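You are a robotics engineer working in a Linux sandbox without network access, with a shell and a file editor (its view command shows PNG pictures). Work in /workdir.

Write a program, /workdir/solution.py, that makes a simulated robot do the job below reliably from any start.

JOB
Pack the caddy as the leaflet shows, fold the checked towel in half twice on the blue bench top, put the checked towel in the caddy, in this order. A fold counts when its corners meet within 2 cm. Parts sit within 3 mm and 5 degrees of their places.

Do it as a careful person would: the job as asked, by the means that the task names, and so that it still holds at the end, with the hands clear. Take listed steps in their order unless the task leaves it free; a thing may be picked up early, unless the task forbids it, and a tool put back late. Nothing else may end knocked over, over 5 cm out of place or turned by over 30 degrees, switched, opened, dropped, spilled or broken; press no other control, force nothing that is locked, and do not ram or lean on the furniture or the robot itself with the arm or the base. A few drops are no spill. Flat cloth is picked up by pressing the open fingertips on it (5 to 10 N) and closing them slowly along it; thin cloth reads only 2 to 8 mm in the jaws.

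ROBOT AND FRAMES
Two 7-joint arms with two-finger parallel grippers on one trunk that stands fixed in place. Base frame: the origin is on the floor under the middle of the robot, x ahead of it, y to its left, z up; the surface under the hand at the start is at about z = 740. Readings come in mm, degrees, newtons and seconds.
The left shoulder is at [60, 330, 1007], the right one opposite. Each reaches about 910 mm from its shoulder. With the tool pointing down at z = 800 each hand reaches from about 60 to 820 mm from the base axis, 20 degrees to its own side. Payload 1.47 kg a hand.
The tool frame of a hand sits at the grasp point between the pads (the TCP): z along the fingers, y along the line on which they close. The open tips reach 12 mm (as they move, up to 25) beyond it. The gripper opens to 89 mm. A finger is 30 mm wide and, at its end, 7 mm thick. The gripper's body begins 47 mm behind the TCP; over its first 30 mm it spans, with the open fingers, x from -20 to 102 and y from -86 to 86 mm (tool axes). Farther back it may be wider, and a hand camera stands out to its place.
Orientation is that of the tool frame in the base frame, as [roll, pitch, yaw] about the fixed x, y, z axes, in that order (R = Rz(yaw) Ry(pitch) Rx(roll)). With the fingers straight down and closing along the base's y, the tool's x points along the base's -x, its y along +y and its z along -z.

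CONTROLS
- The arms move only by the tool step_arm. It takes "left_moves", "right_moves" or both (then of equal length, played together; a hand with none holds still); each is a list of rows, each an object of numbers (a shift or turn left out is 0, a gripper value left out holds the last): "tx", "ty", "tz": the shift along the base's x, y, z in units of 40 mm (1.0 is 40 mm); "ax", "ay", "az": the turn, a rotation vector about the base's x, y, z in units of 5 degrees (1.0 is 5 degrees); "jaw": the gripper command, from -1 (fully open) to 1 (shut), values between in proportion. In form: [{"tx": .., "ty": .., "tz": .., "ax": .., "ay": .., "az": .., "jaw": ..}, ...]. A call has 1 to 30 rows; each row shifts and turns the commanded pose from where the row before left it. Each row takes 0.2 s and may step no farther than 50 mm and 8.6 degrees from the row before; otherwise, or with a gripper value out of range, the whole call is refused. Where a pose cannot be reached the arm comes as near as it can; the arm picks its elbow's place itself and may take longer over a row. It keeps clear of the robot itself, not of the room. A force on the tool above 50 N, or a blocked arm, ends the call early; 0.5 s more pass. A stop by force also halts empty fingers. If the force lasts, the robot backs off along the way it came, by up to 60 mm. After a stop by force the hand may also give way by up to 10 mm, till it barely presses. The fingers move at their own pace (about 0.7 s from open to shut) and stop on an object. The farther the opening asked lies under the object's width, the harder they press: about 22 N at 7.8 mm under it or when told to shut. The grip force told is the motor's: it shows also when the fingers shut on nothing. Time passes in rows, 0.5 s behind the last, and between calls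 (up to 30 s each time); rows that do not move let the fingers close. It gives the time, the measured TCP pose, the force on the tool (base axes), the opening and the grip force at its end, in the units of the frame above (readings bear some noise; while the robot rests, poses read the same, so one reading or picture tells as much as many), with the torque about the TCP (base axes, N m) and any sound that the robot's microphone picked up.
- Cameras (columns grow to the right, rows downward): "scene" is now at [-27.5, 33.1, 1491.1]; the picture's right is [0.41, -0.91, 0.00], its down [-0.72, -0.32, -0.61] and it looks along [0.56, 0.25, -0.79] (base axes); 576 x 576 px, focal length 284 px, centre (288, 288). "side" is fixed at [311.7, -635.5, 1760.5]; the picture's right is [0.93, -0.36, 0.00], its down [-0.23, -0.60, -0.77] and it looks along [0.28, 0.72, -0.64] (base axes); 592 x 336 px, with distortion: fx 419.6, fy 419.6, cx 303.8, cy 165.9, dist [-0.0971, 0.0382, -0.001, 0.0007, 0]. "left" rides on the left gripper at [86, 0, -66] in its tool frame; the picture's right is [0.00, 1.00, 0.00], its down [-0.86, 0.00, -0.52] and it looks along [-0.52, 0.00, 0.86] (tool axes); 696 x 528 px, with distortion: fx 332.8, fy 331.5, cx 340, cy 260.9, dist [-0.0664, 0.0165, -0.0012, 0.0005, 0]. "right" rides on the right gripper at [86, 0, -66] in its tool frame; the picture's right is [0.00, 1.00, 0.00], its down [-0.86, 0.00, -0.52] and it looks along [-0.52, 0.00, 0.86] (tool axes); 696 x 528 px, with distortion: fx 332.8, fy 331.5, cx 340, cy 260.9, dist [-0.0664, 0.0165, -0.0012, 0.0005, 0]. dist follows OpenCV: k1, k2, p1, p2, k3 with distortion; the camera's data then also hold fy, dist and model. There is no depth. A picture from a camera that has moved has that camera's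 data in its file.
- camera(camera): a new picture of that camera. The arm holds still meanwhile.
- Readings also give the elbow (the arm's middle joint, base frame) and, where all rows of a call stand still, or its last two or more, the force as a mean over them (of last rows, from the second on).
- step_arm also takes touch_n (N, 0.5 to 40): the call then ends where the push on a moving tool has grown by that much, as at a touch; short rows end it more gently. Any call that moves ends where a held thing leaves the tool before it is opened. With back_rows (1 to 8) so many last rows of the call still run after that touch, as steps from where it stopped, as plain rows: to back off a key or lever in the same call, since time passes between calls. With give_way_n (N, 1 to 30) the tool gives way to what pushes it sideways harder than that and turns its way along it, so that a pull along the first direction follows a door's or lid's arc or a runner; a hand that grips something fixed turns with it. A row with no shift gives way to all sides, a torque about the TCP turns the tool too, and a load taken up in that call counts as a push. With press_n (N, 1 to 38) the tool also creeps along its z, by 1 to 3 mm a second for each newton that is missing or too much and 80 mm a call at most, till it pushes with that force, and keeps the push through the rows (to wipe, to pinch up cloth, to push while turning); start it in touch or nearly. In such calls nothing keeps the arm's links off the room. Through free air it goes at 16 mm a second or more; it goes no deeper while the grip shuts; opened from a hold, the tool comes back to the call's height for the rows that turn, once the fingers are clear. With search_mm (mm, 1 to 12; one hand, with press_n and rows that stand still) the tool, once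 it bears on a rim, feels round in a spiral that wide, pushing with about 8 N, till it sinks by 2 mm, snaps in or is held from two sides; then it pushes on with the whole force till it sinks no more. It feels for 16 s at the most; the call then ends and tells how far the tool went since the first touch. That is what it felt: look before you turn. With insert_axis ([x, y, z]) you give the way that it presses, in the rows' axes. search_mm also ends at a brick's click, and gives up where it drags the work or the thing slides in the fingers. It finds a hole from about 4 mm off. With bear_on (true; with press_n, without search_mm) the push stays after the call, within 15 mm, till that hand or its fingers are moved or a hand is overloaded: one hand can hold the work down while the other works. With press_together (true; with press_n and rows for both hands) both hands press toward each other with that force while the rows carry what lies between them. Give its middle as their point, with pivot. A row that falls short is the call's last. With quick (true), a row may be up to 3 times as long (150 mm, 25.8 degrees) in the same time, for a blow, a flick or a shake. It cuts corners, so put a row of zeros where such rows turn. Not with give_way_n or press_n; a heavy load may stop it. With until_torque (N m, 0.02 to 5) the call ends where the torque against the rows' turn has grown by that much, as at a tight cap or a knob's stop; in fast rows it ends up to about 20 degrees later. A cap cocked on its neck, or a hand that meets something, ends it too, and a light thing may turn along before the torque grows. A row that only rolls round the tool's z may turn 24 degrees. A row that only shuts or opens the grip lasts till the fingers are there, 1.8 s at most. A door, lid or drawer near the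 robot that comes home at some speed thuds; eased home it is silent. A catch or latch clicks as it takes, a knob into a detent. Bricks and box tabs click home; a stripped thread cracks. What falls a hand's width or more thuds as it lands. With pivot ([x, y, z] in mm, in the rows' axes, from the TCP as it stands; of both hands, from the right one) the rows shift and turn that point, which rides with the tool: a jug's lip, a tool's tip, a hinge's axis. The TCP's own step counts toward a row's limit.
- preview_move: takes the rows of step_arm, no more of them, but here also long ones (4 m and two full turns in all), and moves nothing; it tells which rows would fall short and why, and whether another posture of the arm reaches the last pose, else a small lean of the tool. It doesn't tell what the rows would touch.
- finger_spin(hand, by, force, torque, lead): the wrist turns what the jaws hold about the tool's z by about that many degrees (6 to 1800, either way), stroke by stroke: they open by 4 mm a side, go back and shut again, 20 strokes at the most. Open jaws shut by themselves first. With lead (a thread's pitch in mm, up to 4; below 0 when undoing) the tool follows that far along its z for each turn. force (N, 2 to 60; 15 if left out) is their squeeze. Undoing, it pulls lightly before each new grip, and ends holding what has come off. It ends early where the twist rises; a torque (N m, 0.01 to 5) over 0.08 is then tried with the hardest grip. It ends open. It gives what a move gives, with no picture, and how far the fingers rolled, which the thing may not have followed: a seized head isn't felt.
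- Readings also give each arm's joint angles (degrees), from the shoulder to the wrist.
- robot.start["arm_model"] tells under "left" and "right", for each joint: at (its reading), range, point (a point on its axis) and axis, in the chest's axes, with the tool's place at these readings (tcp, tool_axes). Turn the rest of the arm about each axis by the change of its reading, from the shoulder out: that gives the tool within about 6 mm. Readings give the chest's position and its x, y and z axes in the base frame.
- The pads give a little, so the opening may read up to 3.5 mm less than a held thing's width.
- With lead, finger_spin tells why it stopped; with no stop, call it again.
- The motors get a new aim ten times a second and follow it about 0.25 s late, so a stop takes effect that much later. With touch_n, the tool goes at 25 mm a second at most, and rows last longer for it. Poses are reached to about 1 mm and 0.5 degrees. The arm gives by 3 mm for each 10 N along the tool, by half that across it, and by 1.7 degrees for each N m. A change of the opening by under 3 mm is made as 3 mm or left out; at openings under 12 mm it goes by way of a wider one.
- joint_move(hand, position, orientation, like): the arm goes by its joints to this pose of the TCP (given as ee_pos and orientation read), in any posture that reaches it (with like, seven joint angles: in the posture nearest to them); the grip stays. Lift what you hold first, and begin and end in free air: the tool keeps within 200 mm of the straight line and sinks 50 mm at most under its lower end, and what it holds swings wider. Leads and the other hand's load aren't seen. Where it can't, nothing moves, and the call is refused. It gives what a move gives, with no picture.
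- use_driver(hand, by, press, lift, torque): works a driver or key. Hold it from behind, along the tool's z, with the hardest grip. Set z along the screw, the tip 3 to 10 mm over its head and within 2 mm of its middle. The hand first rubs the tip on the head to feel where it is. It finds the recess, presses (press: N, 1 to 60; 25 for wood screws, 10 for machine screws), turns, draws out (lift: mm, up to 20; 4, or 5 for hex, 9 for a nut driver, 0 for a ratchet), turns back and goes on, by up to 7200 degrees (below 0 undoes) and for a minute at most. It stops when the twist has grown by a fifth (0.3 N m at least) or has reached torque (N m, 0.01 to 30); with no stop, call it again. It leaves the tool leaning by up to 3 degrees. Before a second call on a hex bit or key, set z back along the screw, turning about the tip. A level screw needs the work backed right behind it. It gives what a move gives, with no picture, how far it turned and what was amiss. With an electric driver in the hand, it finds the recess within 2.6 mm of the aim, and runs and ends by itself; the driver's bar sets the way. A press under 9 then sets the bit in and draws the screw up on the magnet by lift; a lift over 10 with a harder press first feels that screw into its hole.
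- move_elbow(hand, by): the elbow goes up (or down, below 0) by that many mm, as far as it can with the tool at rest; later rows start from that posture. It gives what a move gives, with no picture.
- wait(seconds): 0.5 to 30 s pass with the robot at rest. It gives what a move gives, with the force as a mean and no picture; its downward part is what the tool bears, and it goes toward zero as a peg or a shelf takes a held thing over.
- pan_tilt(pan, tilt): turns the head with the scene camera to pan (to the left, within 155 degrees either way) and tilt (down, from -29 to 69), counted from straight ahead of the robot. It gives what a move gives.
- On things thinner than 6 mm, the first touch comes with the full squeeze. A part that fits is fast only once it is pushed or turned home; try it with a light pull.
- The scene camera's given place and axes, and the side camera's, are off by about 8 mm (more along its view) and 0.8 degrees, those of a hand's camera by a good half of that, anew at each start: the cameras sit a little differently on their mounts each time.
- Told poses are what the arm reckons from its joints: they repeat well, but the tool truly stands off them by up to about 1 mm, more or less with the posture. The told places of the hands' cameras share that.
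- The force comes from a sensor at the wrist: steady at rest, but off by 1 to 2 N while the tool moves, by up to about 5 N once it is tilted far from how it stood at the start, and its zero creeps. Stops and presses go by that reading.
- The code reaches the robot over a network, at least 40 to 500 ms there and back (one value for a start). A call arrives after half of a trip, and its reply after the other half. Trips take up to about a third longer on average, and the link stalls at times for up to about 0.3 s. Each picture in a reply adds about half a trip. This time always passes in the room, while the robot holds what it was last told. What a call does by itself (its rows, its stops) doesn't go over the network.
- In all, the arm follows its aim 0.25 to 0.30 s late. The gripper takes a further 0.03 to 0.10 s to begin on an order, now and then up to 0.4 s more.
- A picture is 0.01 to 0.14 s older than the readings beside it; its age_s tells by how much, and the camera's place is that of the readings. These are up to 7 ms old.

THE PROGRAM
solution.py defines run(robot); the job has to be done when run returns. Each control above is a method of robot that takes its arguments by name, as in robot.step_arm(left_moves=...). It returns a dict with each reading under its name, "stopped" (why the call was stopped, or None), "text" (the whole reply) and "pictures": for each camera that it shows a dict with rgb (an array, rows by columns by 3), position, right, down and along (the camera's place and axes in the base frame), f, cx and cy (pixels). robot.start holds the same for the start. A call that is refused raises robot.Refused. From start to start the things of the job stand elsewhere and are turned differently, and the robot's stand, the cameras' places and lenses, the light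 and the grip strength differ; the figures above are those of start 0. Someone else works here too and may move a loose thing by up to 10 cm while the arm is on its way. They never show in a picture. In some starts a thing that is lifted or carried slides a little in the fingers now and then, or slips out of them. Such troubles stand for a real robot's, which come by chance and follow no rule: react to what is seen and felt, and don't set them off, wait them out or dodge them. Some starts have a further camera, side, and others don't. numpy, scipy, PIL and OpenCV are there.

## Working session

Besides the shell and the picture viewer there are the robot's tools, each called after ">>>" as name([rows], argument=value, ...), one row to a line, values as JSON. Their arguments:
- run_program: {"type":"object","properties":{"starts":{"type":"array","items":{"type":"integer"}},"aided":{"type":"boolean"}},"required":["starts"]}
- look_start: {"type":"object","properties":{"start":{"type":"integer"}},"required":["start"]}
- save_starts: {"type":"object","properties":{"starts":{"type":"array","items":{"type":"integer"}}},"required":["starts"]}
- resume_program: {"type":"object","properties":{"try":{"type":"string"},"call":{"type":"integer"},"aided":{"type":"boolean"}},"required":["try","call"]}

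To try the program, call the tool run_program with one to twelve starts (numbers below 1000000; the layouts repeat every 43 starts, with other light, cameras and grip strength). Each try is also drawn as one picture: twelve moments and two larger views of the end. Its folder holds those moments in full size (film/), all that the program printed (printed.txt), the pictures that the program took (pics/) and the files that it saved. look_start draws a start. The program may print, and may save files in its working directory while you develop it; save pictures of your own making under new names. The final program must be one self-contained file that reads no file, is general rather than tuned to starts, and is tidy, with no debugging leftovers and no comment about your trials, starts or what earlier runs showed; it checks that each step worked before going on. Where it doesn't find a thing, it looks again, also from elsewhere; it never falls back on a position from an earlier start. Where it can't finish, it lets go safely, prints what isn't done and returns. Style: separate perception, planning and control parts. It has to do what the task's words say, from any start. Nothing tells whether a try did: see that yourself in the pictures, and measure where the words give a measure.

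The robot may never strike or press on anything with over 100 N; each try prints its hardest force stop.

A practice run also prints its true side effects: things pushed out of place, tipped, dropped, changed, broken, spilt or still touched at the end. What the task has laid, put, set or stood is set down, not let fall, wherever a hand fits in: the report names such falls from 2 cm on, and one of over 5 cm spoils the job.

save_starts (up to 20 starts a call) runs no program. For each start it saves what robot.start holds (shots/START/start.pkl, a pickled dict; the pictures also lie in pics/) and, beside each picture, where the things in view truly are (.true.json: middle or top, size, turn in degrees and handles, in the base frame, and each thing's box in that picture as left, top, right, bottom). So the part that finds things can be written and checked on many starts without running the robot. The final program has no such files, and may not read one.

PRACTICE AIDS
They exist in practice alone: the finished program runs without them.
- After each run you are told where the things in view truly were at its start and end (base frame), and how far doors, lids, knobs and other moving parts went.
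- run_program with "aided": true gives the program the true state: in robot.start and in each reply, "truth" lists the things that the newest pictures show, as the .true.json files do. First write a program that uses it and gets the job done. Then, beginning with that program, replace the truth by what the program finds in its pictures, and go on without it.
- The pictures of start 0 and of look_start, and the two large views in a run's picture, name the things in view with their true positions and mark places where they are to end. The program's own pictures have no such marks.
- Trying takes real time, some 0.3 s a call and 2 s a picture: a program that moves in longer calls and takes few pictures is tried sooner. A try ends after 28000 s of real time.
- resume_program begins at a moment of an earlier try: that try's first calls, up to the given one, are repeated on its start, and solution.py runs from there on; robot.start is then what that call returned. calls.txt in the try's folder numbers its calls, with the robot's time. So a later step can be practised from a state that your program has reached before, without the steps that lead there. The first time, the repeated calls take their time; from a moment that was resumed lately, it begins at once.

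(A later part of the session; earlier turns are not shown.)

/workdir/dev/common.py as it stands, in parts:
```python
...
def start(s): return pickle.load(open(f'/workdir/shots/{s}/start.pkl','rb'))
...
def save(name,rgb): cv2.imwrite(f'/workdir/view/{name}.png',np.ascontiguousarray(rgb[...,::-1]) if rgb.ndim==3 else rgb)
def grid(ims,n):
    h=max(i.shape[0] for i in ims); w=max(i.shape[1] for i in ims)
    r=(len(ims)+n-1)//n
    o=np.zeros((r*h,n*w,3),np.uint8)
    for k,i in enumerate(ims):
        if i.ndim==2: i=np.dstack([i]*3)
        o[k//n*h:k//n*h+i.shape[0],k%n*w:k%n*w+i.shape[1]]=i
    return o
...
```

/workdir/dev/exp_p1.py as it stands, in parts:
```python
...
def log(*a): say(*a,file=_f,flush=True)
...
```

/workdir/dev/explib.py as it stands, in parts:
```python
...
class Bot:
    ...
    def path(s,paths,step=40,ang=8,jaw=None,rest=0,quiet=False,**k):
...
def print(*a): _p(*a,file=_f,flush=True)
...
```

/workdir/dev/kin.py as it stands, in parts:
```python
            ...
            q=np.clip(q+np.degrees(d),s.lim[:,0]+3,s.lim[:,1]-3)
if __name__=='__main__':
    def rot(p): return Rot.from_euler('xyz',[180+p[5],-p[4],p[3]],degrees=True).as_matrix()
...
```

>>> run_program(starts=[0,2,5,8,21,30], aided=true)

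```text
start 0: the program ran to its end; ended at 206 s after 117 calls; force stops 0; side effects: none; picture: runs/021_start0/film.png
truly, at the start (base frame, mm): wooden caddy middle [438.0, 597.0, 861.0], turned -180.0 degrees; oil bottle middle [617.0, 10.0, 890.0], turned -10.0 degrees; tape roll middle [710.0, 315.0, 844.0], turned -61.0 degrees; round capacitor middle [709.0, 208.0, 869.0], turned -133.0 degrees; pocket torch middle [694.0, 541.0, 890.0], turned -88.0 degrees; grease tin middle [648.0, 406.0, 858.0], turned 0.0 degrees; solder tube middle [659.0, -53.0, 872.0], turned 126.0 degrees; copper wire reel middle [522.0, 12.0, 860.0], turned -94.0 degrees; fuse tube middle [788.0, 86.0, 862.0], turned 18.0 degrees; checked towel middle [461.0, 245.0, 836.0], its own corners [[321.0, 66.0, 836.0], [600.0, 68.0, 836.0], [594.0, 422.0, 836.0], [324.0, 423.0, 836.0]], 99% lying open; blue bench top top [685.0, 445.0, 835.0], turned -90.0 degrees; caddy top [438.0, 655.0, 843.0], turned -180.0 degrees
truly, at the end (base frame, mm): wooden caddy middle [435.0, 595.0, 861.0], turned 179.0 degrees; oil bottle middle [527.0, 468.0, 898.0], turned 36.0 degrees; tape roll middle [463.0, 469.0, 874.0], turned -41.0 degrees; round capacitor middle [402.0, 470.0, 877.0], turned -90.0 degrees; pocket torch middle [340.0, 471.0, 898.0], turned -79.0 degrees; grease tin middle [528.0, 529.0, 866.0], turned -125.0 degrees; solder tube middle [464.0, 530.0, 880.0], turned 155.0 degrees; copper wire reel middle [402.0, 530.0, 868.0], turned -120.0 degrees; fuse tube middle [788.0, 86.0, 862.0], turned 17.0 degrees; checked towel middle [461.0, 245.0, 836.0], its own corners [[321.0, 66.0, 836.0], [600.0, 68.0, 836.0], [594.0, 422.0, 836.0], [324.0, 423.0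, 836.0]], 99% lying open; blue bench top top [685.0, 445.0, 835.0], turned -90.0 degrees; caddy top [436.0, 653.0, 843.0], turned 179.0 degrees
tape r tilt 0 w 53.6 inhand [0 0 3] 1 dz 7.3 search 7s [-3.8 -2.   3.6] end [0 1 0] 0
oil bo tilt 0 w 34.0 inhand [-1  0  0] 0 dz -0.4 end [0 1 0] 0
torch tilt 0 w 27.6 inhand [0 1 0] 1 dz -1.1 end [1 1 0] 0
capaci tilt 0 w 27.6 inhand [1 0 1] 0 dz -0.8 end [1 1 0] 0
solder tilt 15 w 22.4 inhand [-1 -1 -1] 0 dz 0.7 end [0 1 0] 0
grease tilt 15 w 47.6 inhand [-1  0  1] 0 dz -0.1 end [0 1 0] 0
SLIP fuse tube stopped in row 5 (left hand): the held thing left the tool; the commanded pose is now the measured one [782.  89. 994. -18.  30.  -0.] [782.  89. 890. -18.  30.   0.] {'name': 'fuse tube', 'centre': [788.0, 86.0, 862.0], 'size': [27.0, 27.0, 54.0], 'yaw': 17.0, 'tilt': 0, 'foot_top_z': [835.0, 889.0]}
fuse t slip
wire r tilt 30 w 43.6 inhand [0 0 0] 0 dz 22.0 search 5s [-2.6 -0.9 -0.1] end [0 0 0] 0

start 2: the program ran to its end; ended at 233 s after 121 calls; force stops 0; side effects: none; picture: runs/021_start2/film.png
truly, at the start (base frame, mm): wooden caddy middle [444.0, 643.0, 861.0], turned -17.0 degrees; oil bottle middle [493.0, -27.0, 890.0], turned 8.0 degrees; tape roll middle [714.0, 363.0, 844.0], turned 64.0 degrees; round capacitor middle [653.0, 226.0, 869.0], turned 60.0 degrees; pocket torch middle [590.0, 213.0, 890.0], turned 75.0 degrees; grease tin middle [616.0, 305.0, 858.0], turned -60.0 degrees; solder tube middle [727.0, -40.0, 872.0], turned -88.0 degrees; copper wire reel middle [593.0, 395.0, 860.0], turned 174.0 degrees; fuse tube middle [816.0, -104.0, 862.0], turned 29.0 degrees; checked towel middle [385.0, 205.0, 836.0], its own corners [[232.0, 37.0, 836.0], [511.0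, 18.0, 836.0], [529.0, 372.0, 836.0], [261.0, 393.0, 836.0]], 100% lying open; blue bench top top [635.0, 395.0, 835.0], turned -90.0 degrees; caddy top [427.0, 588.0, 843.0], turned -17.0 degrees
truly, at the end (base frame, mm): wooden caddy middle [443.0, 642.0, 861.0], turned -17.0 degrees; oil bottle middle [390.0, 791.0, 898.0], turned 122.0 degrees; tape roll middle [452.0, 772.0, 874.0], turned 159.0 degrees; round capacitor middle [510.0, 753.0, 877.0], turned 94.0 degrees; pocket torch middle [570.0, 735.0, 898.0], turned 134.0 degrees; grease tin middle [373.0, 732.0, 866.0], turned -15.0 degrees; solder tube middle [433.0, 713.0, 880.0], turned -13.0 degrees; copper wire reel middle [493.0, 695.0, 868.0], turned -92.0 degrees; fuse tube middle [710.0, 135.0, 848.0], turned 74.0 degrees; checked towel middle [385.0, 205.0, 836.0], its own corners [[232.0, 37.0, 836.0], [511.0, 18.0, 836.0], [529.0, 372.0, 836.0], [261.0, 393.0, 836.0]], 100% lying open; blue bench top top [635.0, 395.0, 835.0], turned -90.0 degrees; caddy top [426.0, 587.0, 843.0], turned -17.0 degrees; open fan base middle [590.0, -490.0, 775.0], turned -90.0 degrees
tape r tilt 0 w 53.9 inhand [0 1 1] 0 dz 22.0 search 6s [4.  0.5 0.2] end [1 0 0] 0
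oil bo tilt 0 w 33.9 inhand [0 1 0] 0 dz 21.4 search 7s [-1.6 -2.3 -0.4] end [0 0 0] 0
torch tilt 0 w 28.0 inhand [1 2 0] 0 dz 5.4 search 7s [-3.9 -6.   0.9] end [ 2 -1  0] 0
capaci tilt 0 w 28.0 inhand [0 1 0] 0 dz 0.4 end [ 1 -1  0] 0
solder tilt 30 w 22.4 inhand [0 1 0] 1 dz 1.2 end [0 1 0] 0
grease tilt 15 w 47.2 inhand [0 0 0] 0 dz 22.0 search 4s [1.4 0.8 0.7] end [1 0 0] 0
SLIP fuse tube stopped in row 13 (left hand): the held thing left the tool; the commanded pose is now the measured one [706. 198. 930.  -5.  52.   0.] [808. -99. 889. -30.  52.   0.] {'name': 'fuse tube', 'centre': [710.0, 135.0, 848.0], 'size': [27.0, 27.0, 54.0], 'yaw': 74.0, 'tilt': 89, 'foot_top_z': [829.0, 868.0]}
fuse t slip
wire r tilt 15 w 43.8 inhand [-1  1  0] 0 dz 21.8 search 8s [-2.7 -0.4 -0.3] end [1 0 0] 0

start 5: the program ran to its end; ended at 284 s after 127 calls; force stops 0; side effects: none; picture: runs/021_start5/film.png
truly, at the start (base frame, mm): wooden caddy middle [405.0, 749.0, 861.0], turned 14.0 degrees; oil bottle middle [744.0, 275.0, 890.0], turned -87.0 degrees; tape roll middle [623.0, 186.0, 844.0], turned 106.0 degrees; round capacitor middle [525.0, 15.0, 869.0], turned -35.0 degrees; pocket torch middle [653.0, 513.0, 890.0], turned 49.0 degrees; grease tin middle [688.0, 359.0, 858.0], turned -22.0 degrees; solder tube middle [569.0, 289.0, 872.0], turned -117.0 degrees; copper wire reel middle [435.0, 45.0, 860.0], turned 14.0 degrees; fuse tube middle [605.0, 67.0, 862.0], turned -65.0 degrees; checked towel middle [329.0, 306.0, 836.0], its own corners [[190.0, 127.0, 836.0], [469.0, 130.0, 836.0], [460.0, 484.0, 836.0], [191.0, 484.0, 836.0]], 99% lying open; blue bench top top [585.0, 495.0, 835.0], turned -90.0 degrees; caddy top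 [419.0, 693.0, 843.0], turned 14.0 degrees
truly, at the end (base frame, mm): wooden caddy middle [404.0, 745.0, 861.0], turned 14.0 degrees; oil bottle middle [283.0, 846.0, 898.0], turned -15.0 degrees; tape roll middle [345.0, 861.0, 874.0], turned -178.0 degrees; round capacitor middle [405.0, 876.0, 877.0], turned 57.0 degrees; pocket torch middle [466.0, 889.0, 898.0], turned 46.0 degrees; grease tin middle [297.0, 785.0, 866.0], turned 48.0 degrees; solder tube middle [359.0, 801.0, 880.0], turned -24.0 degrees; copper wire reel middle [420.0, 816.0, 868.0], turned 86.0 degrees; fuse tube middle [479.0, 831.0, 870.0], turned 32.0 degrees; checked towel middle [329.0, 306.0, 836.0], its own corners [[190.0, 127.0, 836.0], [469.0, 130.0, 836.0], [460.0, 484.0, 836.0], [191.0, 484.0, 836.0]], 99% lying open; blue bench top top [585.0, 495.0, 835.0], turned -90.0 degrees; caddy top [417.0, 689.0, 843.0], turned 14.0 degrees; cross screw middle [485.0, -583.0, 760.0], turned 90.0 degrees; cross screw middle [525.0, -583.0, 760.0], turned 90.0 degrees; open fan base middle [540.0, -390.0, 775.0], turned -90.0 degrees; rubber foot middle [545.0, -619.0, 764.0], turned 90.0 degrees
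tape r tilt 0 w 53.2 inhand [1 0 0] 1 dz 23.0 search 4s [ 2.4 -0.3  0.8] end [0 0 0] 0
oil bo tilt 15 w 33.4 inhand [0 2 0] 0 dz 22.0 search 8s [-1.3 -1.5  0.1] end [0 0 0] 0
EXC torch Trouble('the left hand did not get to its pose') [522, 513, 434, 431]
capaci tilt 0 w 28.1 inhand [ 0 -1  0] 1 dz 21.2 search 8s [-1.  -3.7 -0.6] end [1 1 0] 0
solder tilt 0 w 22.4 inhand [0 0 0] 0 dz 0.2 end [0 0 0] 0
grease tilt 15 w 47.9 inhand [0 0 0] 0 dz -0.4 end [ 1 -1  0] 0
fuse t tilt 0 w 26.2 inhand [0 1 1] 0 dz 22.4 search 7s [-2.8  0.2  0.4] end [0 0 0] 0
wire r tilt 30 w 44.1 inhand [0 0 0] 0 dz 21.9 search 7s [ 3.3  1.  -0.2] end [1 0 0] 0

start 8: the program ran to its end; ended at 257 s after 122 calls; force stops 0; side effects: none; picture: runs/021_start8/film.png
truly, at the start (base frame, mm): wooden caddy middle [517.0, 629.0, 861.0], turned -90.0 degrees; oil bottle middle [744.0, 200.0, 890.0], turned -100.0 degrees; tape roll middle [710.0, 301.0, 844.0], turned -160.0 degrees; round capacitor middle [703.0, -3.0, 869.0], turned 128.0 degrees; pocket torch middle [581.0, 413.0, 890.0], turned -80.0 degrees; grease tin middle [709.0, 100.0, 858.0], turned -99.0 degrees; solder tube middle [497.0, -86.0, 872.0], turned 64.0 degrees; copper wire reel middle [636.0, 161.0, 860.0], turned 106.0 degrees; fuse tube middle [684.0, 227.0, 862.0], turned -74.0 degrees; checked towel middle [446.0, 152.0, 836.0], its own corners [[304.0, -25.0, 836.0], [583.0, -26.0, 836.0], [580.0, 328.0, 836.0], [310.0, 332.0, 836.0]], 100% lying open; blue bench top top [685.0, 395.0, 835.0], turned -90.0 degrees; caddy top [459.0, 629.0, 843.0], turned -90.0 degrees; open fan base middle [640.0, -490.0, 775.0], turned -90.0 degrees; run capacitor middle [581.0, -278.0, 749.0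], turned -82.0 degrees; speed switch middle [660.0, -283.0, 750.0], turned -96.0 degrees; cross screw middle [585.0, -683.0, 760.0], turned 90.0 degrees
truly, at the end (base frame, mm): wooden caddy middle [515.0, 630.0, 861.0], turned -90.0 degrees; oil bottle middle [642.0, 724.0, 898.0], turned -45.0 degrees; tape roll middle [642.0, 660.0, 874.0], turned 158.0 degrees; round capacitor middle [641.0, 598.0, 877.0], turned 102.0 degrees; pocket torch middle [641.0, 536.0, 898.0], turned -69.0 degrees; grease tin middle [598.0, 529.0, 888.0], turned -103.0 degrees; solder tube middle [580.0, 659.0, 880.0], turned 100.0 degrees; copper wire reel middle [580.0, 597.0, 868.0], turned -101.0 degrees; fuse tube middle [684.0, 227.0, 862.0], turned -76.0 degrees; checked towel middle [446.0, 152.0, 836.0], its own corners [[304.0, -25.0, 836.0], [583.0, -26.0, 836.0], [580.0, 328.0, 836.0], [310.0, 332.0, 836.0]], 100% lying open; blue bench top top [685.0, 395.0, 835.0], turned -90.0 degrees; caddy top [457.0, 631.0, 843.0], turned -90.0 degrees
tape r tilt 15 w 54.0 inhand [0 0 1] 1 dz 20.6 search 3s [ 1.1 -0.8 -1.5] end [0 0 0] 0
oil bo tilt 15 w 34.0 inhand [0 1 0] 0 dz 21.7 search 8s [-2.5 -3.3 -0.6] end [ 0 -2  0] 0
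torch tilt 0 w 28.1 inhand [0 1 0] 0 dz 21.9 search 16s [-5.  -0.4  0.3] end [ 0 -1  0] 0
capaci tilt 15 w 28.1 inhand [1 1 1] 1 dz 20.7 search 18s [-3.2  1.1 -0.5] end [0 0 0] 0
solder tilt 0 w 22.0 inhand [-1  0  0] 0 dz 21.2 search 4s [-0.7 -1.3 -0.6] end [ 0 -2  0] 0
SLIP grease tin the left hand did not get to its pose [ 581.  704. 1019.  -23.   30.    0.] [704. 101. 889. -19.  30.  -0.] {'name': 'grease tin', 'centre': [586.0, 702.0, 988.0], 'size': [48.0, 48.0, 47.0], 'yaw': -103.0, 'tilt': 1, 'foot_top_z': [964.0, 1012.0]}
grease slip
fuse t tilt 0 w 46.8 inhand [274 177  21] 0 dz 4.3 search 17s [-5.1  1.4  2.6] end [ 104 -309   -8] 0
wire r tilt 0 w 44.0 inhand [0 0 0] 1 dz 21.3 search 6s [-3.2 -1.4 -0.3] end [ 0 -2  0] 0

start 21: the program ran to its end; ended at 281 s after 128 calls; force stops 0; side effects: none; picture: runs/021_start21/film.png
truly, at the start (base frame, mm): wooden caddy middle [435.0, 689.0, 861.0], turned -105.0 degrees; oil bottle middle [806.0, -62.0, 890.0], turned -26.0 degrees; tape roll middle [689.0, 272.0, 844.0], turned -159.0 degrees; round capacitor middle [560.0, -45.0, 869.0], turned -129.0 degrees; pocket torch middle [552.0, 407.0, 890.0], turned 58.0 degrees; grease tin middle [596.0, 125.0, 858.0], turned 54.0 degrees; solder tube middle [460.0, -69.0, 872.0], turned 23.0 degrees; copper wire reel middle [650.0, 381.0, 860.0], turned 79.0 degrees; fuse tube middle [387.0, -6.0, 862.0], turned 178.0 degrees; checked towel middle [411.0, 195.0, 836.0], its own corners [[271.0, 16.0, 836.0], [550.0, 18.0, 836.0], [544.0, 372.0, 836.0], [274.0, 373.0, 836.0]], 99% lying open; blue bench top top [635.0, 395.0, 835.0], turned -90.0 degrees; caddy top [379.0, 704.0, 843.0], turned -105.0 degrees; caddy leaflet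 middle [762.0, 652.0, 968.0], turned -90.0 degrees
truly, at the end (base frame, mm): wooden caddy middle [424.0, 695.0, 861.0], turned -105.0 degrees; oil bottle middle [569.0, 755.0, 898.0], turned 42.0 degrees; tape roll middle [553.0, 693.0, 874.0], turned -119.0 degrees; round capacitor middle [537.0, 633.0, 877.0], turned -49.0 degrees; pocket torch middle [522.0, 573.0, 898.0], turned 77.0 degrees; grease tin middle [510.0, 769.0, 866.0], turned 34.0 degrees; solder tube middle [494.0, 708.0, 880.0], turned 49.0 degrees; copper wire reel middle [478.0, 648.0, 868.0], turned -8.0 degrees; fuse tube middle [462.0, 588.0, 870.0], turned -113.0 degrees; checked towel middle [411.0, 195.0, 836.0], its own corners [[271.0, 16.0, 836.0], [550.0, 18.0, 836.0], [544.0, 372.0, 836.0], [274.0, 373.0, 836.0]], 99% lying open; blue bench top top [635.0, 395.0, 835.0], turned -90.0 degrees; caddy top [368.0, 710.0, 843.0], turned -105.0 degrees; open fan base middle [590.0, -490.0, 775.0], turned -90.0 degrees
tape r tilt 0 w 54.0 inhand [0 0 0] 1 dz 15.1 search 18s [-8.2  2.2 -2.4] end [-1  0  0] 0
oil bo tilt 42 w 34.1 inhand [1 0 0] 0 dz 21.0 search 8s [-3.6 -1.7 -0.7] end [-1  0  0] 0
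torch tilt 0 w 28.1 inhand [-1 -2  0] 0 dz 0.8 end [-1  0  0] 0
capaci tilt 0 w 28.1 inhand [ 0  0 -1] 0 dz 22.5 search 3s [-0.9 -0.3  1.1] end [-2  0  0] 0
solder tilt 0 w 22.3 inhand [-1  0  0] 0 dz 0.2 end [-1  0  0] 0
grease tilt 15 w 47.5 inhand [-1  0  0] 0 dz 20.0 search 18s [-1.4  3.2 -0.9] end [-2  0  0] 0
fuse t tilt 0 w 26.4 inhand [0 0 0] 1 dz 21.1 search 8s [-2.8  0.  -1.1] end [-1  0  0] 0
wire r tilt 30 w 43.9 inhand [-1  0  1] 0 dz 23.1 search 4s [ 1.6 -1.1  1. ] end [-1  0  0] 0

start 30: the program ran to its end; ended at 267 s after 127 calls; force stops 0; side effects: none; picture: runs/021_start30/film.png
truly, at the start (base frame, mm): wooden caddy middle [424.0, 663.0, 861.0], turned 2.0 degrees; oil bottle middle [707.0, 111.0, 890.0], turned -11.0 degrees; tape roll middle [685.0, 471.0, 844.0], turned 127.0 degrees; round capacitor middle [624.0, 96.0, 869.0], turned 35.0 degrees; pocket torch middle [544.0, 237.0, 890.0], turned -89.0 degrees; grease tin middle [547.0, 428.0, 858.0], turned -175.0 degrees; solder tube middle [634.0, 273.0, 872.0], turned -32.0 degrees; copper wire reel middle [786.0, 274.0, 860.0], turned -16.0 degrees; fuse tube middle [529.0, 17.0, 862.0], turned 143.0 degrees; checked towel middle [338.0, 266.0, 836.0], its own corners [[190.0, 94.0, 836.0], [469.0, 83.0, 836.0], [478.0, 437.0, 836.0], [209.0, 450.0, 836.0]], 100% lying open; blue bench top top [585.0, 495.0, 835.0], turned -90.0 degrees; caddy top [426.0, 605.0, 843.0], turned 2.0 degrees; run capacitor middle [480.0, -178.0, 749.0], turned -82.0 degrees; speed switch middle [560.0, -183.0, 750.0], turned -96.0 degrees
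truly, at the end (base frame, mm): wooden caddy middle [424.0, 663.0, 861.0], turned 2.0 degrees; oil bottle middle [325.0, 786.0, 898.0], turned 69.0 degrees; tape roll middle [389.0, 789.0, 874.0], turned -81.0 degrees; round capacitor middle [452.0, 791.0, 877.0], turned -153.0 degrees; pocket torch middle [513.0, 793.0, 898.0], turned -33.0 degrees; grease tin middle [327.0, 724.0, 866.0], turned -120.0 degrees; solder tube middle [392.0, 727.0, 880.0], turned 48.0 degrees; copper wire reel middle [453.0, 730.0, 868.0], turned 5.0 degrees; fuse tube middle [515.0, 732.0, 870.0], turned -132.0 degrees; checked towel middle [338.0, 266.0, 836.0], its own corners [[190.0, 94.0, 836.0], [469.0, 83.0, 836.0], [478.0, 437.0, 836.0], [209.0, 450.0, 836.0]], 100% lying open; blue bench top top [585.0, 495.0, 835.0], turned -90.0 degrees; caddy top [426.0, 605.0, 843.0], turned 2.0 degrees; cross screw middle [485.0, -583.0, 760.0], turned 90.0 degrees; open fan base middle [540.0, -390.0, 775.0], turned -90.0 degrees; cross screw middle [525.0, -583.0, 760.0], turned 90.0 degrees; rubber foot middle [545.0, -619.0, 764.0], turned 90.0 degrees
tape r tilt 0 w 54.0 inhand [0 1 1] 0 dz 22.4 search 3s [2.3 0.2 0.2] end [0 1 0] 0
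oil bo tilt 15 w 33.6 inhand [-1  1 -1] 0 dz 21.6 search 8s [-2.8 -1.6 -0.1] end [0 0 0] 0
torch tilt 0 w 27.2 inhand [ 0 -1  1] 0 dz -0.0 end [0 0 0] 0
capaci tilt 0 w 27.6 inhand [1 0 1] 0 dz 1.4 end [1 0 0] 0
EXC solder tube Trouble('the left hand did not get to its pose') [522, 513, 434, 431]
grease tilt 15 w 47.6 inhand [0 0 0] 0 dz 20.7 search 3s [-0.  -1.5 -0.3] end [ 0 -1  0] 0
fuse t tilt 0 w 26.5 inhand [ 0 -1  0] 0 dz 22.6 search 3s [-2.4 -0.9  1. ] end [0 0 0] 0
wire r tilt 30 w 43.5 inhand [0 0 0] 0 dz 21.8 search 5s [1.5 0.9 0. ] end [0 1 0] 0
```

```bash
cd /workdir/runs; grep -B3 "^carry" 021_start0/log.txt 021_start2/log.txt 021_start8/log.txt -h | cut -c1-210; grep -B2 "^exc" 021_start5/log.txt 021_start30/log.txt -h| cut -c1-210; grep -A1 "^search" 021_start21/log.txt | grep -v "^search\|^--" | cut -c1-200 | head -5
cd ../dev; cat > seepics.py <<'E'
import sys,glob,os
from common import *
def load(run):
    L=pickle.load(open(f'/workdir/runs/{run}/log.pkl','rb'))
    fs=[f for f in sorted(glob.glob(f'/workdir/runs/{run}/pics/*.png')) if not os.path.basename(f).startswith('000')]
    for l,f in zip(L,fs): l['file']=f
    return L[:len(fs)]
def rgb(l): return cv2.imread(l['file'])[...,::-1].copy()
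if __name__=='__main__':
    sc=float(sys.argv[3]); ims=[]
    for run in sys.argv[1].split(','):
      for l in load(run):
        if any(l['tag'].startswith(t) for t in sys.argv[2].split(',')):
            im=rgb(l)
            if len(sys.argv)>5: x0,x1,y0,y1=map(int,sys.argv[5].split(',')); im=im[y0:y1,x0:x1]
            im=cv2.resize(im,None,fx=sc,fy=sc,interpolation=cv2.INTER_AREA); cv2.putText(im,l['tag'],(3,12),0,.4,(0,255,0)); ims.append(im)
    save('a',grid(ims,int(sys.argv[4])))
E
python seepics.py 021_start21 hover,above 0.62 4 140,560,130,528
```

```text
hover t 162.6 [782.3, 88.5, 940.8, -18.8, 30.2, 0.2] [0.4, 0.5, 0.8, -0.3, 0.2, 0.2] [-2, 44, 30, 74, -32, 38, 17] [0.2, -0.1, 0.0] [0.03, 0.03, 0.03] 44.8 None
pick t 165.6 [781.8, 88.5, 889.7, -18.4, 30.1, 0.2] [-0.1, 0.5, -0.3, 0.1, 0.1, 0.2] [-1, 48, 27, 77, -34, 32, 19] [0.0, -0.2, 0.1] [0.03, 0.01, 0.04] 44.8 None
grip t 168.1 [781.8, 88.8, 889.7, -18.4, 30.1, 0.2]  [-1, 48, 27, 77, -34, 32, 19] [0.2, -0.1, 0.0] [0.02, 0.04, 0.02] 26.4 None
carry t 169.9 [782.2, 88.9, 994.2, -18.2, 29.8, -0.1]  [-1, 42, 31, 69, -28, 45, 14] [0.0, -0.1, -0.2] [0.02, 0.0, 0.04] 0.0 stopped in row 5 (left hand): the held thing left the tool; the commanded pose is now
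--
hover t 185.8 [807.7, -98.9, 936.8, -30.0, 52.0, 0.1] [0.4, 0.1, -1.3, -0.1, 0.0, 0.1] [18, 62, 20, 54, -37, 16, 21] [0.3, 0.1, -0.2] [0.0, 0.02, -0.02] 45.1 None
pick t 188.5 [808.1, -98.1, 887.9, -29.9, 52.0, 0.2] [0.8, 0.9, -0.2, -0.0, 0.0, 0.2] [18, 66, 19, 53, -42, 12, 25] [-0.2, 0.0, 0.0] [0.0, -0.03, 0.02] 45.1 None
grip t 191.0 [807.8, -99.3, 888.9, -29.9, 52.0, 0.2]  [19, 66, 19, 53, -42, 12, 25] [-0.1, 0.1, -0.1] [-0.02, -0.01, -0.01] 26.2 None
carry t 194.6 [706.1, 198.2, 929.6, -4.7, 51.9, 0.0]  [46, 28, -45, 118, -43, -18, 57] [-0.1, 0.2, -0.3] [-0.02, -0.04, -0.02] 0.0 stopped in row 13 (left hand): the held thing left the tool; the commanded pose
--
hover t 171.4 [704.8, 101.5, 931.0, -19.6, 30.1, 0.2] [0.9, -0.3, -0.3, -0.1, 0.1, 0.2] [-104, -82, 81, 95, 101, 75, -42] [-0.2, 0.2, 0.2] [-0.02, -0.02, 0.01] 66.0 None
pick t 173.9 [703.9, 101.1, 889.0, -19.6, 30.1, 0.2] [0.0, -0.7, 0.7, -0.1, 0.1, 0.2] [-104, -85, 85, 97, 104, 72, -43] [0.0, -0.3, 0.2] [0.05, 0.02, 0.02] 66.0 None
grip t 176.9 [703.8, 101.2, 889.1, -19.4, 29.7, -0.2]  [-104, -84, 85, 97, 104, 72, -43] [-0.1, -0.2, 0.4] [0.03, 0.01, 0.04] 47.2 None
carry t 183.3 [580.6, 704.1, 1018.8, -22.9, 30.5, 0.1]  [-175, -58, 89, 81, 89, 100, -97] [0.0, -0.1, -0.7] [0.01, 0.01, 0.02] 47.2 None
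right_ee_pos: [330.0, -480.4, 1129.8]
right_orientation: [
exc t 122.1 [452.5, 881.9, 1004.2, 57.7, 42.3, -0.2]  [-65, 17, 10, 109, -17, 13, 16] [0.0, 0.6, 0.1] [-0.11, 0.04, -0.06] 36.9 None
--
right_ee_pos: [330.2, -480.3, 1129.7]
right_orientation: [
exc t 174.6 [380.4, 728.0, 989.2, 80.2, 0.1, -0.2]  [-26, 8, -26, 105, 4, 68, 26] [0.2, 0.3, -0.3] [-0.06, 0.02, -0.01] 31.6 None
t: 51.7
t: 89.3
t: 140.3
t: 210.6
t: 244.9
```

View /workdir/view/a.png

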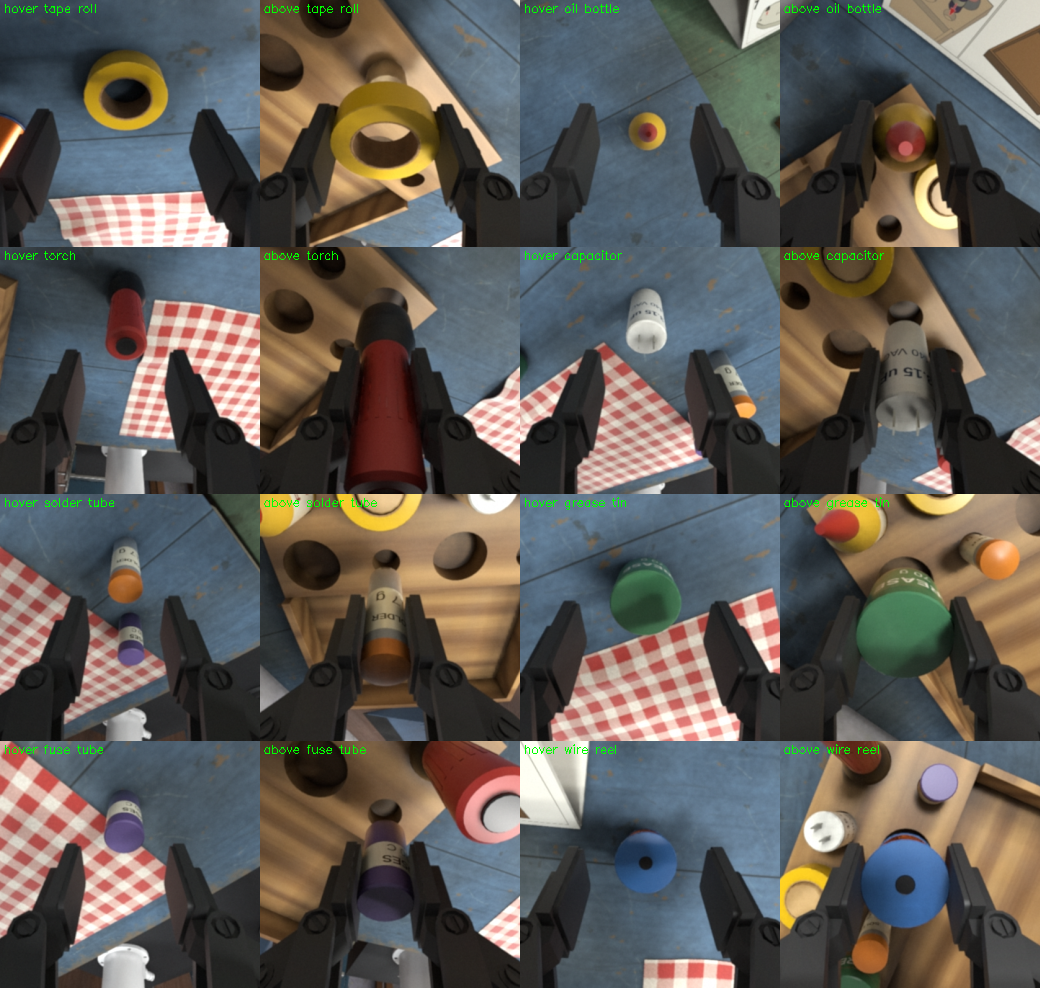

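```bash
cd /workdir/runs; for s in 5 30; do grep "^down\|^search\|^exc" 021_start$s/log.txt | grep -B2 "^exc" | cut -c1-200; done; grep "^pick\|^above" 021_start8/log.txt | sed 's/.*\] \(\[[-0-9, ]*\]\) \[.*/\1/' | tr '\n' ' '; echo; grep "left_ee\|search" 021_start5/calls.txt | head -3 | cut -c1-300
cd ../dev; python seepics.py 021_start0,021_start2 "gripped fuse,slip fuse" 0.6 4 140,560,130,528
```

```text
down t 99.2 [461.1, 886.9, 940.3, 54.2, 41.9, 0.4] [0.9, -0.6, 20.9, -0.1, -0.1, 0.4] [-67, 24, 11, 110, -24, 5, 19] [0.0, 0.0, -0.8] [-0.11, 0.1, 0.0] 27.7 stopped in row 5 (left hand): the force on 
search t 118.0 [458.5, 881.0, 919.5, 58.1, 43.3, -0.9] [-1.7, -6.5, 0.1, 3.8, 1.3, -0.9] [-56, 25, -1, 112, -25, -1, 26] [4.6, -1.7, 7.8] [-0.19, -0.16, 0.0] 27.7 None
exc t 122.1 [452.5, 881.9, 1004.2, 57.7, 42.3, -0.2]  [-65, 17, 10, 109, -17, 13, 16] [0.0, 0.6, 0.1] [-0.11, 0.04, -0.06] 36.9 None
down t 153.1 [391.9, 727.7, 928.8, 80.3, -0.1, -0.1] [0.7, 0.4, 24.9, 0.1, -0.1, -0.1] [-27, 12, -25, 110, 6, 60, 26] [0.1, -0.5, 0.2] [0.09, 0.02, 0.0] 22.4 stopped in row 3 (left hand): the force on
search t 170.6 [387.0, 725.7, 926.7, 79.7, 0.4, -1.2] [-4.2, -1.6, 22.8, -0.5, 0.4, -1.2] [-27, 11, -26, 112, 7, 58, 24] [7.6, -2.5, 8.0] [-0.19, -0.44, -0.01] 22.8 None
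exc t 174.6 [380.4, 728.0, 989.2, 80.2, 0.1, -0.2]  [-26, 8, -26, 105, 4, 68, 26] [0.2, 0.3, -0.3] [-0.06, 0.02, -0.01] 31.6 None
[-136, -53, 125, 82, 31, 60, 57] [-170, -42, 124, 84, 42, 59, -23] [-137, -46, 133, 79, 40, 56, -21] [-174, -62, 100, 68, 65, 78, -16] [-125, -65, 86, 104, 65, 89, -40] [-156, -62, 92, 72, 63, 96, -29] [-115, -71, 100, 67, 76, 75, -28] [-169, -66, 91, 69, 81, 103, -113] [-88, -83, 77, 84, 84, 104, -37] [-168, -69, 84, 74, 71, 101, -72] [-104, -85, 85, 97, 104, 72, -43] [-129, -75, 83, 71, 78, 102, -31] [-144, -69, 81, 92, 69, 98, -98] [-113, -79, 83, 86, 79, 97, -37] [-157, -77, 76, 84, 78, 105, 72] 
```

View /workdir/view/a.png

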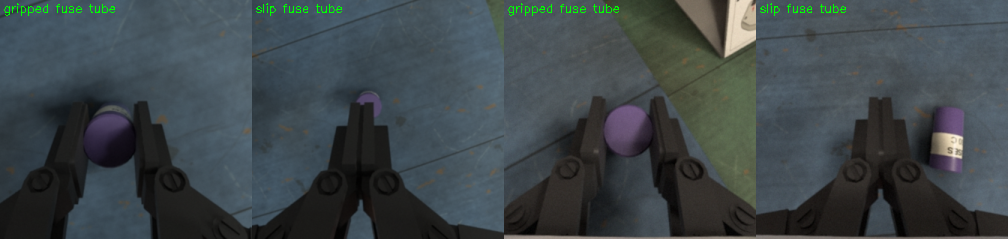

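```bash
cd /workdir/dev; python - <<'E'
from seepics import *
for l in load('021_start30'):
    if 'solder' in l['tag']:
        t=[t for t in l['truth'] if t['name']=='solder tube'][0]; print(l['tag'],l['pose'].round(1),t['centre'],t['tilt'],l['w'])
import collections
Q={h:np.array([start(s)[h+'_joint angles'] for s in range(60)]) for h in ('left','right')}
for h in Q:
    P=np.array([start(s)[h+'_ee_pos']+start(s)[h+'_orientation'] for s in range(60)])
    print(h,Q[h].min(0),Q[h].max(0),P.min(0),P.max(0))
for s in (0,2,5,8,21,30,31): print(s,start(s)['left_ee_pos'],start(s)['left_joint angles'],start(s)['left_elbow'])
E
head -5 ../runs/021_start8/calls.txt | cut -c1-250; grep -A1 "^search" ../runs/021_start30/log.txt | head -2 | cut -c1-100; python seepics.py 021_start30 "gripped sol,above sol,released sol" 0.6 4 140,560,130,528
```

```text
hover solder tube [ 6.330e+02  2.729e+02  9.559e+02 -5.800e+00 -1.000e-01  3.000e-01] [634.0, 273.0, 872.0] 0 41.6
gripped solder tube [ 6.346e+02  2.729e+02  8.957e+02 -5.700e+00  1.000e-01 -1.000e-01] [634.0, 273.0, 873.0] 0 22.4
above solder tube [ 3.917e+02  7.267e+02  9.561e+02  8.040e+01 -1.000e-01 -1.000e-01] [392.0, 726.0, 908.0] 0 22.4
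released solder tube [ 3.872e+02  7.257e+02  9.268e+02  7.970e+01  4.000e-01 -1.300e+00] [392.0, 727.0, 880.0] 0 31.6
left [ -99.4  -58.9  -30.5   88.8  -30.7   82.6 -137.8] [ 80.5 -14.1  59.9 122.9  22.7 121.6 162.7] [ 2.8150e+02  3.4040e+02  1.0802e+03 -1.8000e+02 -3.0000e-01 -1.8000e+02] [4.5470e+02 5.4150e+02 1.1891e+03 1.8000e+02 1.0000e-01 1.8000e+02]
right [ -86.6  -78.5  -52.9   77.2  -47.2   83.5 -155.6] [ 90.8  12.6  53.1 118.9  19.9 126.9 160.8] [ 3.1480e+02 -4.5750e+02  1.0806e+03 -1.8000e+02 -2.0000e-01 -1.8000e+02] [5.605e+02 7.790e+01 1.188e+03 1.800e+02 1.000e-01 1.800e+02]
0 [420.3, 472.0, 1086.1] [-73.2, -25.0, 40.8, 114.7, 16.1, 84.9, 143.3] [67.9, 235.9, 1289.0]
2 [324.5, 424.0, 1134.7] [-52.6, -39.5, 19.8, 120.6, 12.5, 97.1, 144.5] [-16.0, 201.0, 1265.1]
5 [448.9, 475.4, 1184.1] [-99.4, -21.6, 59.9, 88.8, 19.0, 101.8, 142.7] [118.0, 255.0, 1289.1]
8 [373.1, 520.6, 1094.0] [-60.4, -23.6, 22.8, 117.1, 9.0, 85.0, 139.9] [42.0, 256.1, 1295.0]
21 [390.8, 516.8, 1117.0] [-45.3, -18.7, 12.7, 110.6, 4.0, 87.7, 146.5] [36.2, 290.1, 1300.8]
30 [322.1, 449.2, 1153.6] [-53.5, -36.1, 17.5, 116.0, 10.3, 98.7, 142.4] [-6.1, 215.0, 1272.9]
31 [357.2, 422.3, 1119.6] [-60.9, -37.3, 28.2, 119.7, 16.7, 94.1, 143.5] [12.9, 195.0, 1267.9]
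1 1.1 s wait
2 4.9 s joint_move
3 8.6 s joint_move
4 9.6 s step_arm
5 9.6 s camera
search t 38.4 [388.9, 788.4, 889.6, 54.4, -0.1, -0.1] [2.3, 0.2, 0.2, 0.1, -0.1, -0.1] [-36, 24, -21
t: 38.4
```

View /workdir/view/a.png

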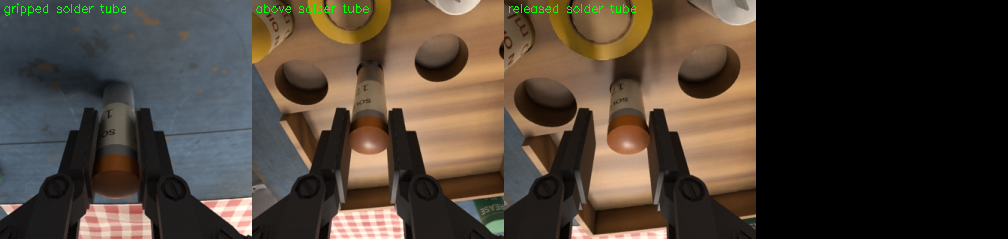

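```bash
cd /workdir/dev; python - <<'E'
from seepics import *
ims=[]
for run,idx in (('021_start0',[0,1,2]),('021_start5',[0,1]),('021_start21',[-3])):
    L=load(run)
    for i in idx: ims.append(cv2.resize(rgb(L[i]),None,fx=.6,fy=.6,interpolation=cv2.INTER_AREA))
save('a',grid(ims,3))
E
```

```text
(no output)
```

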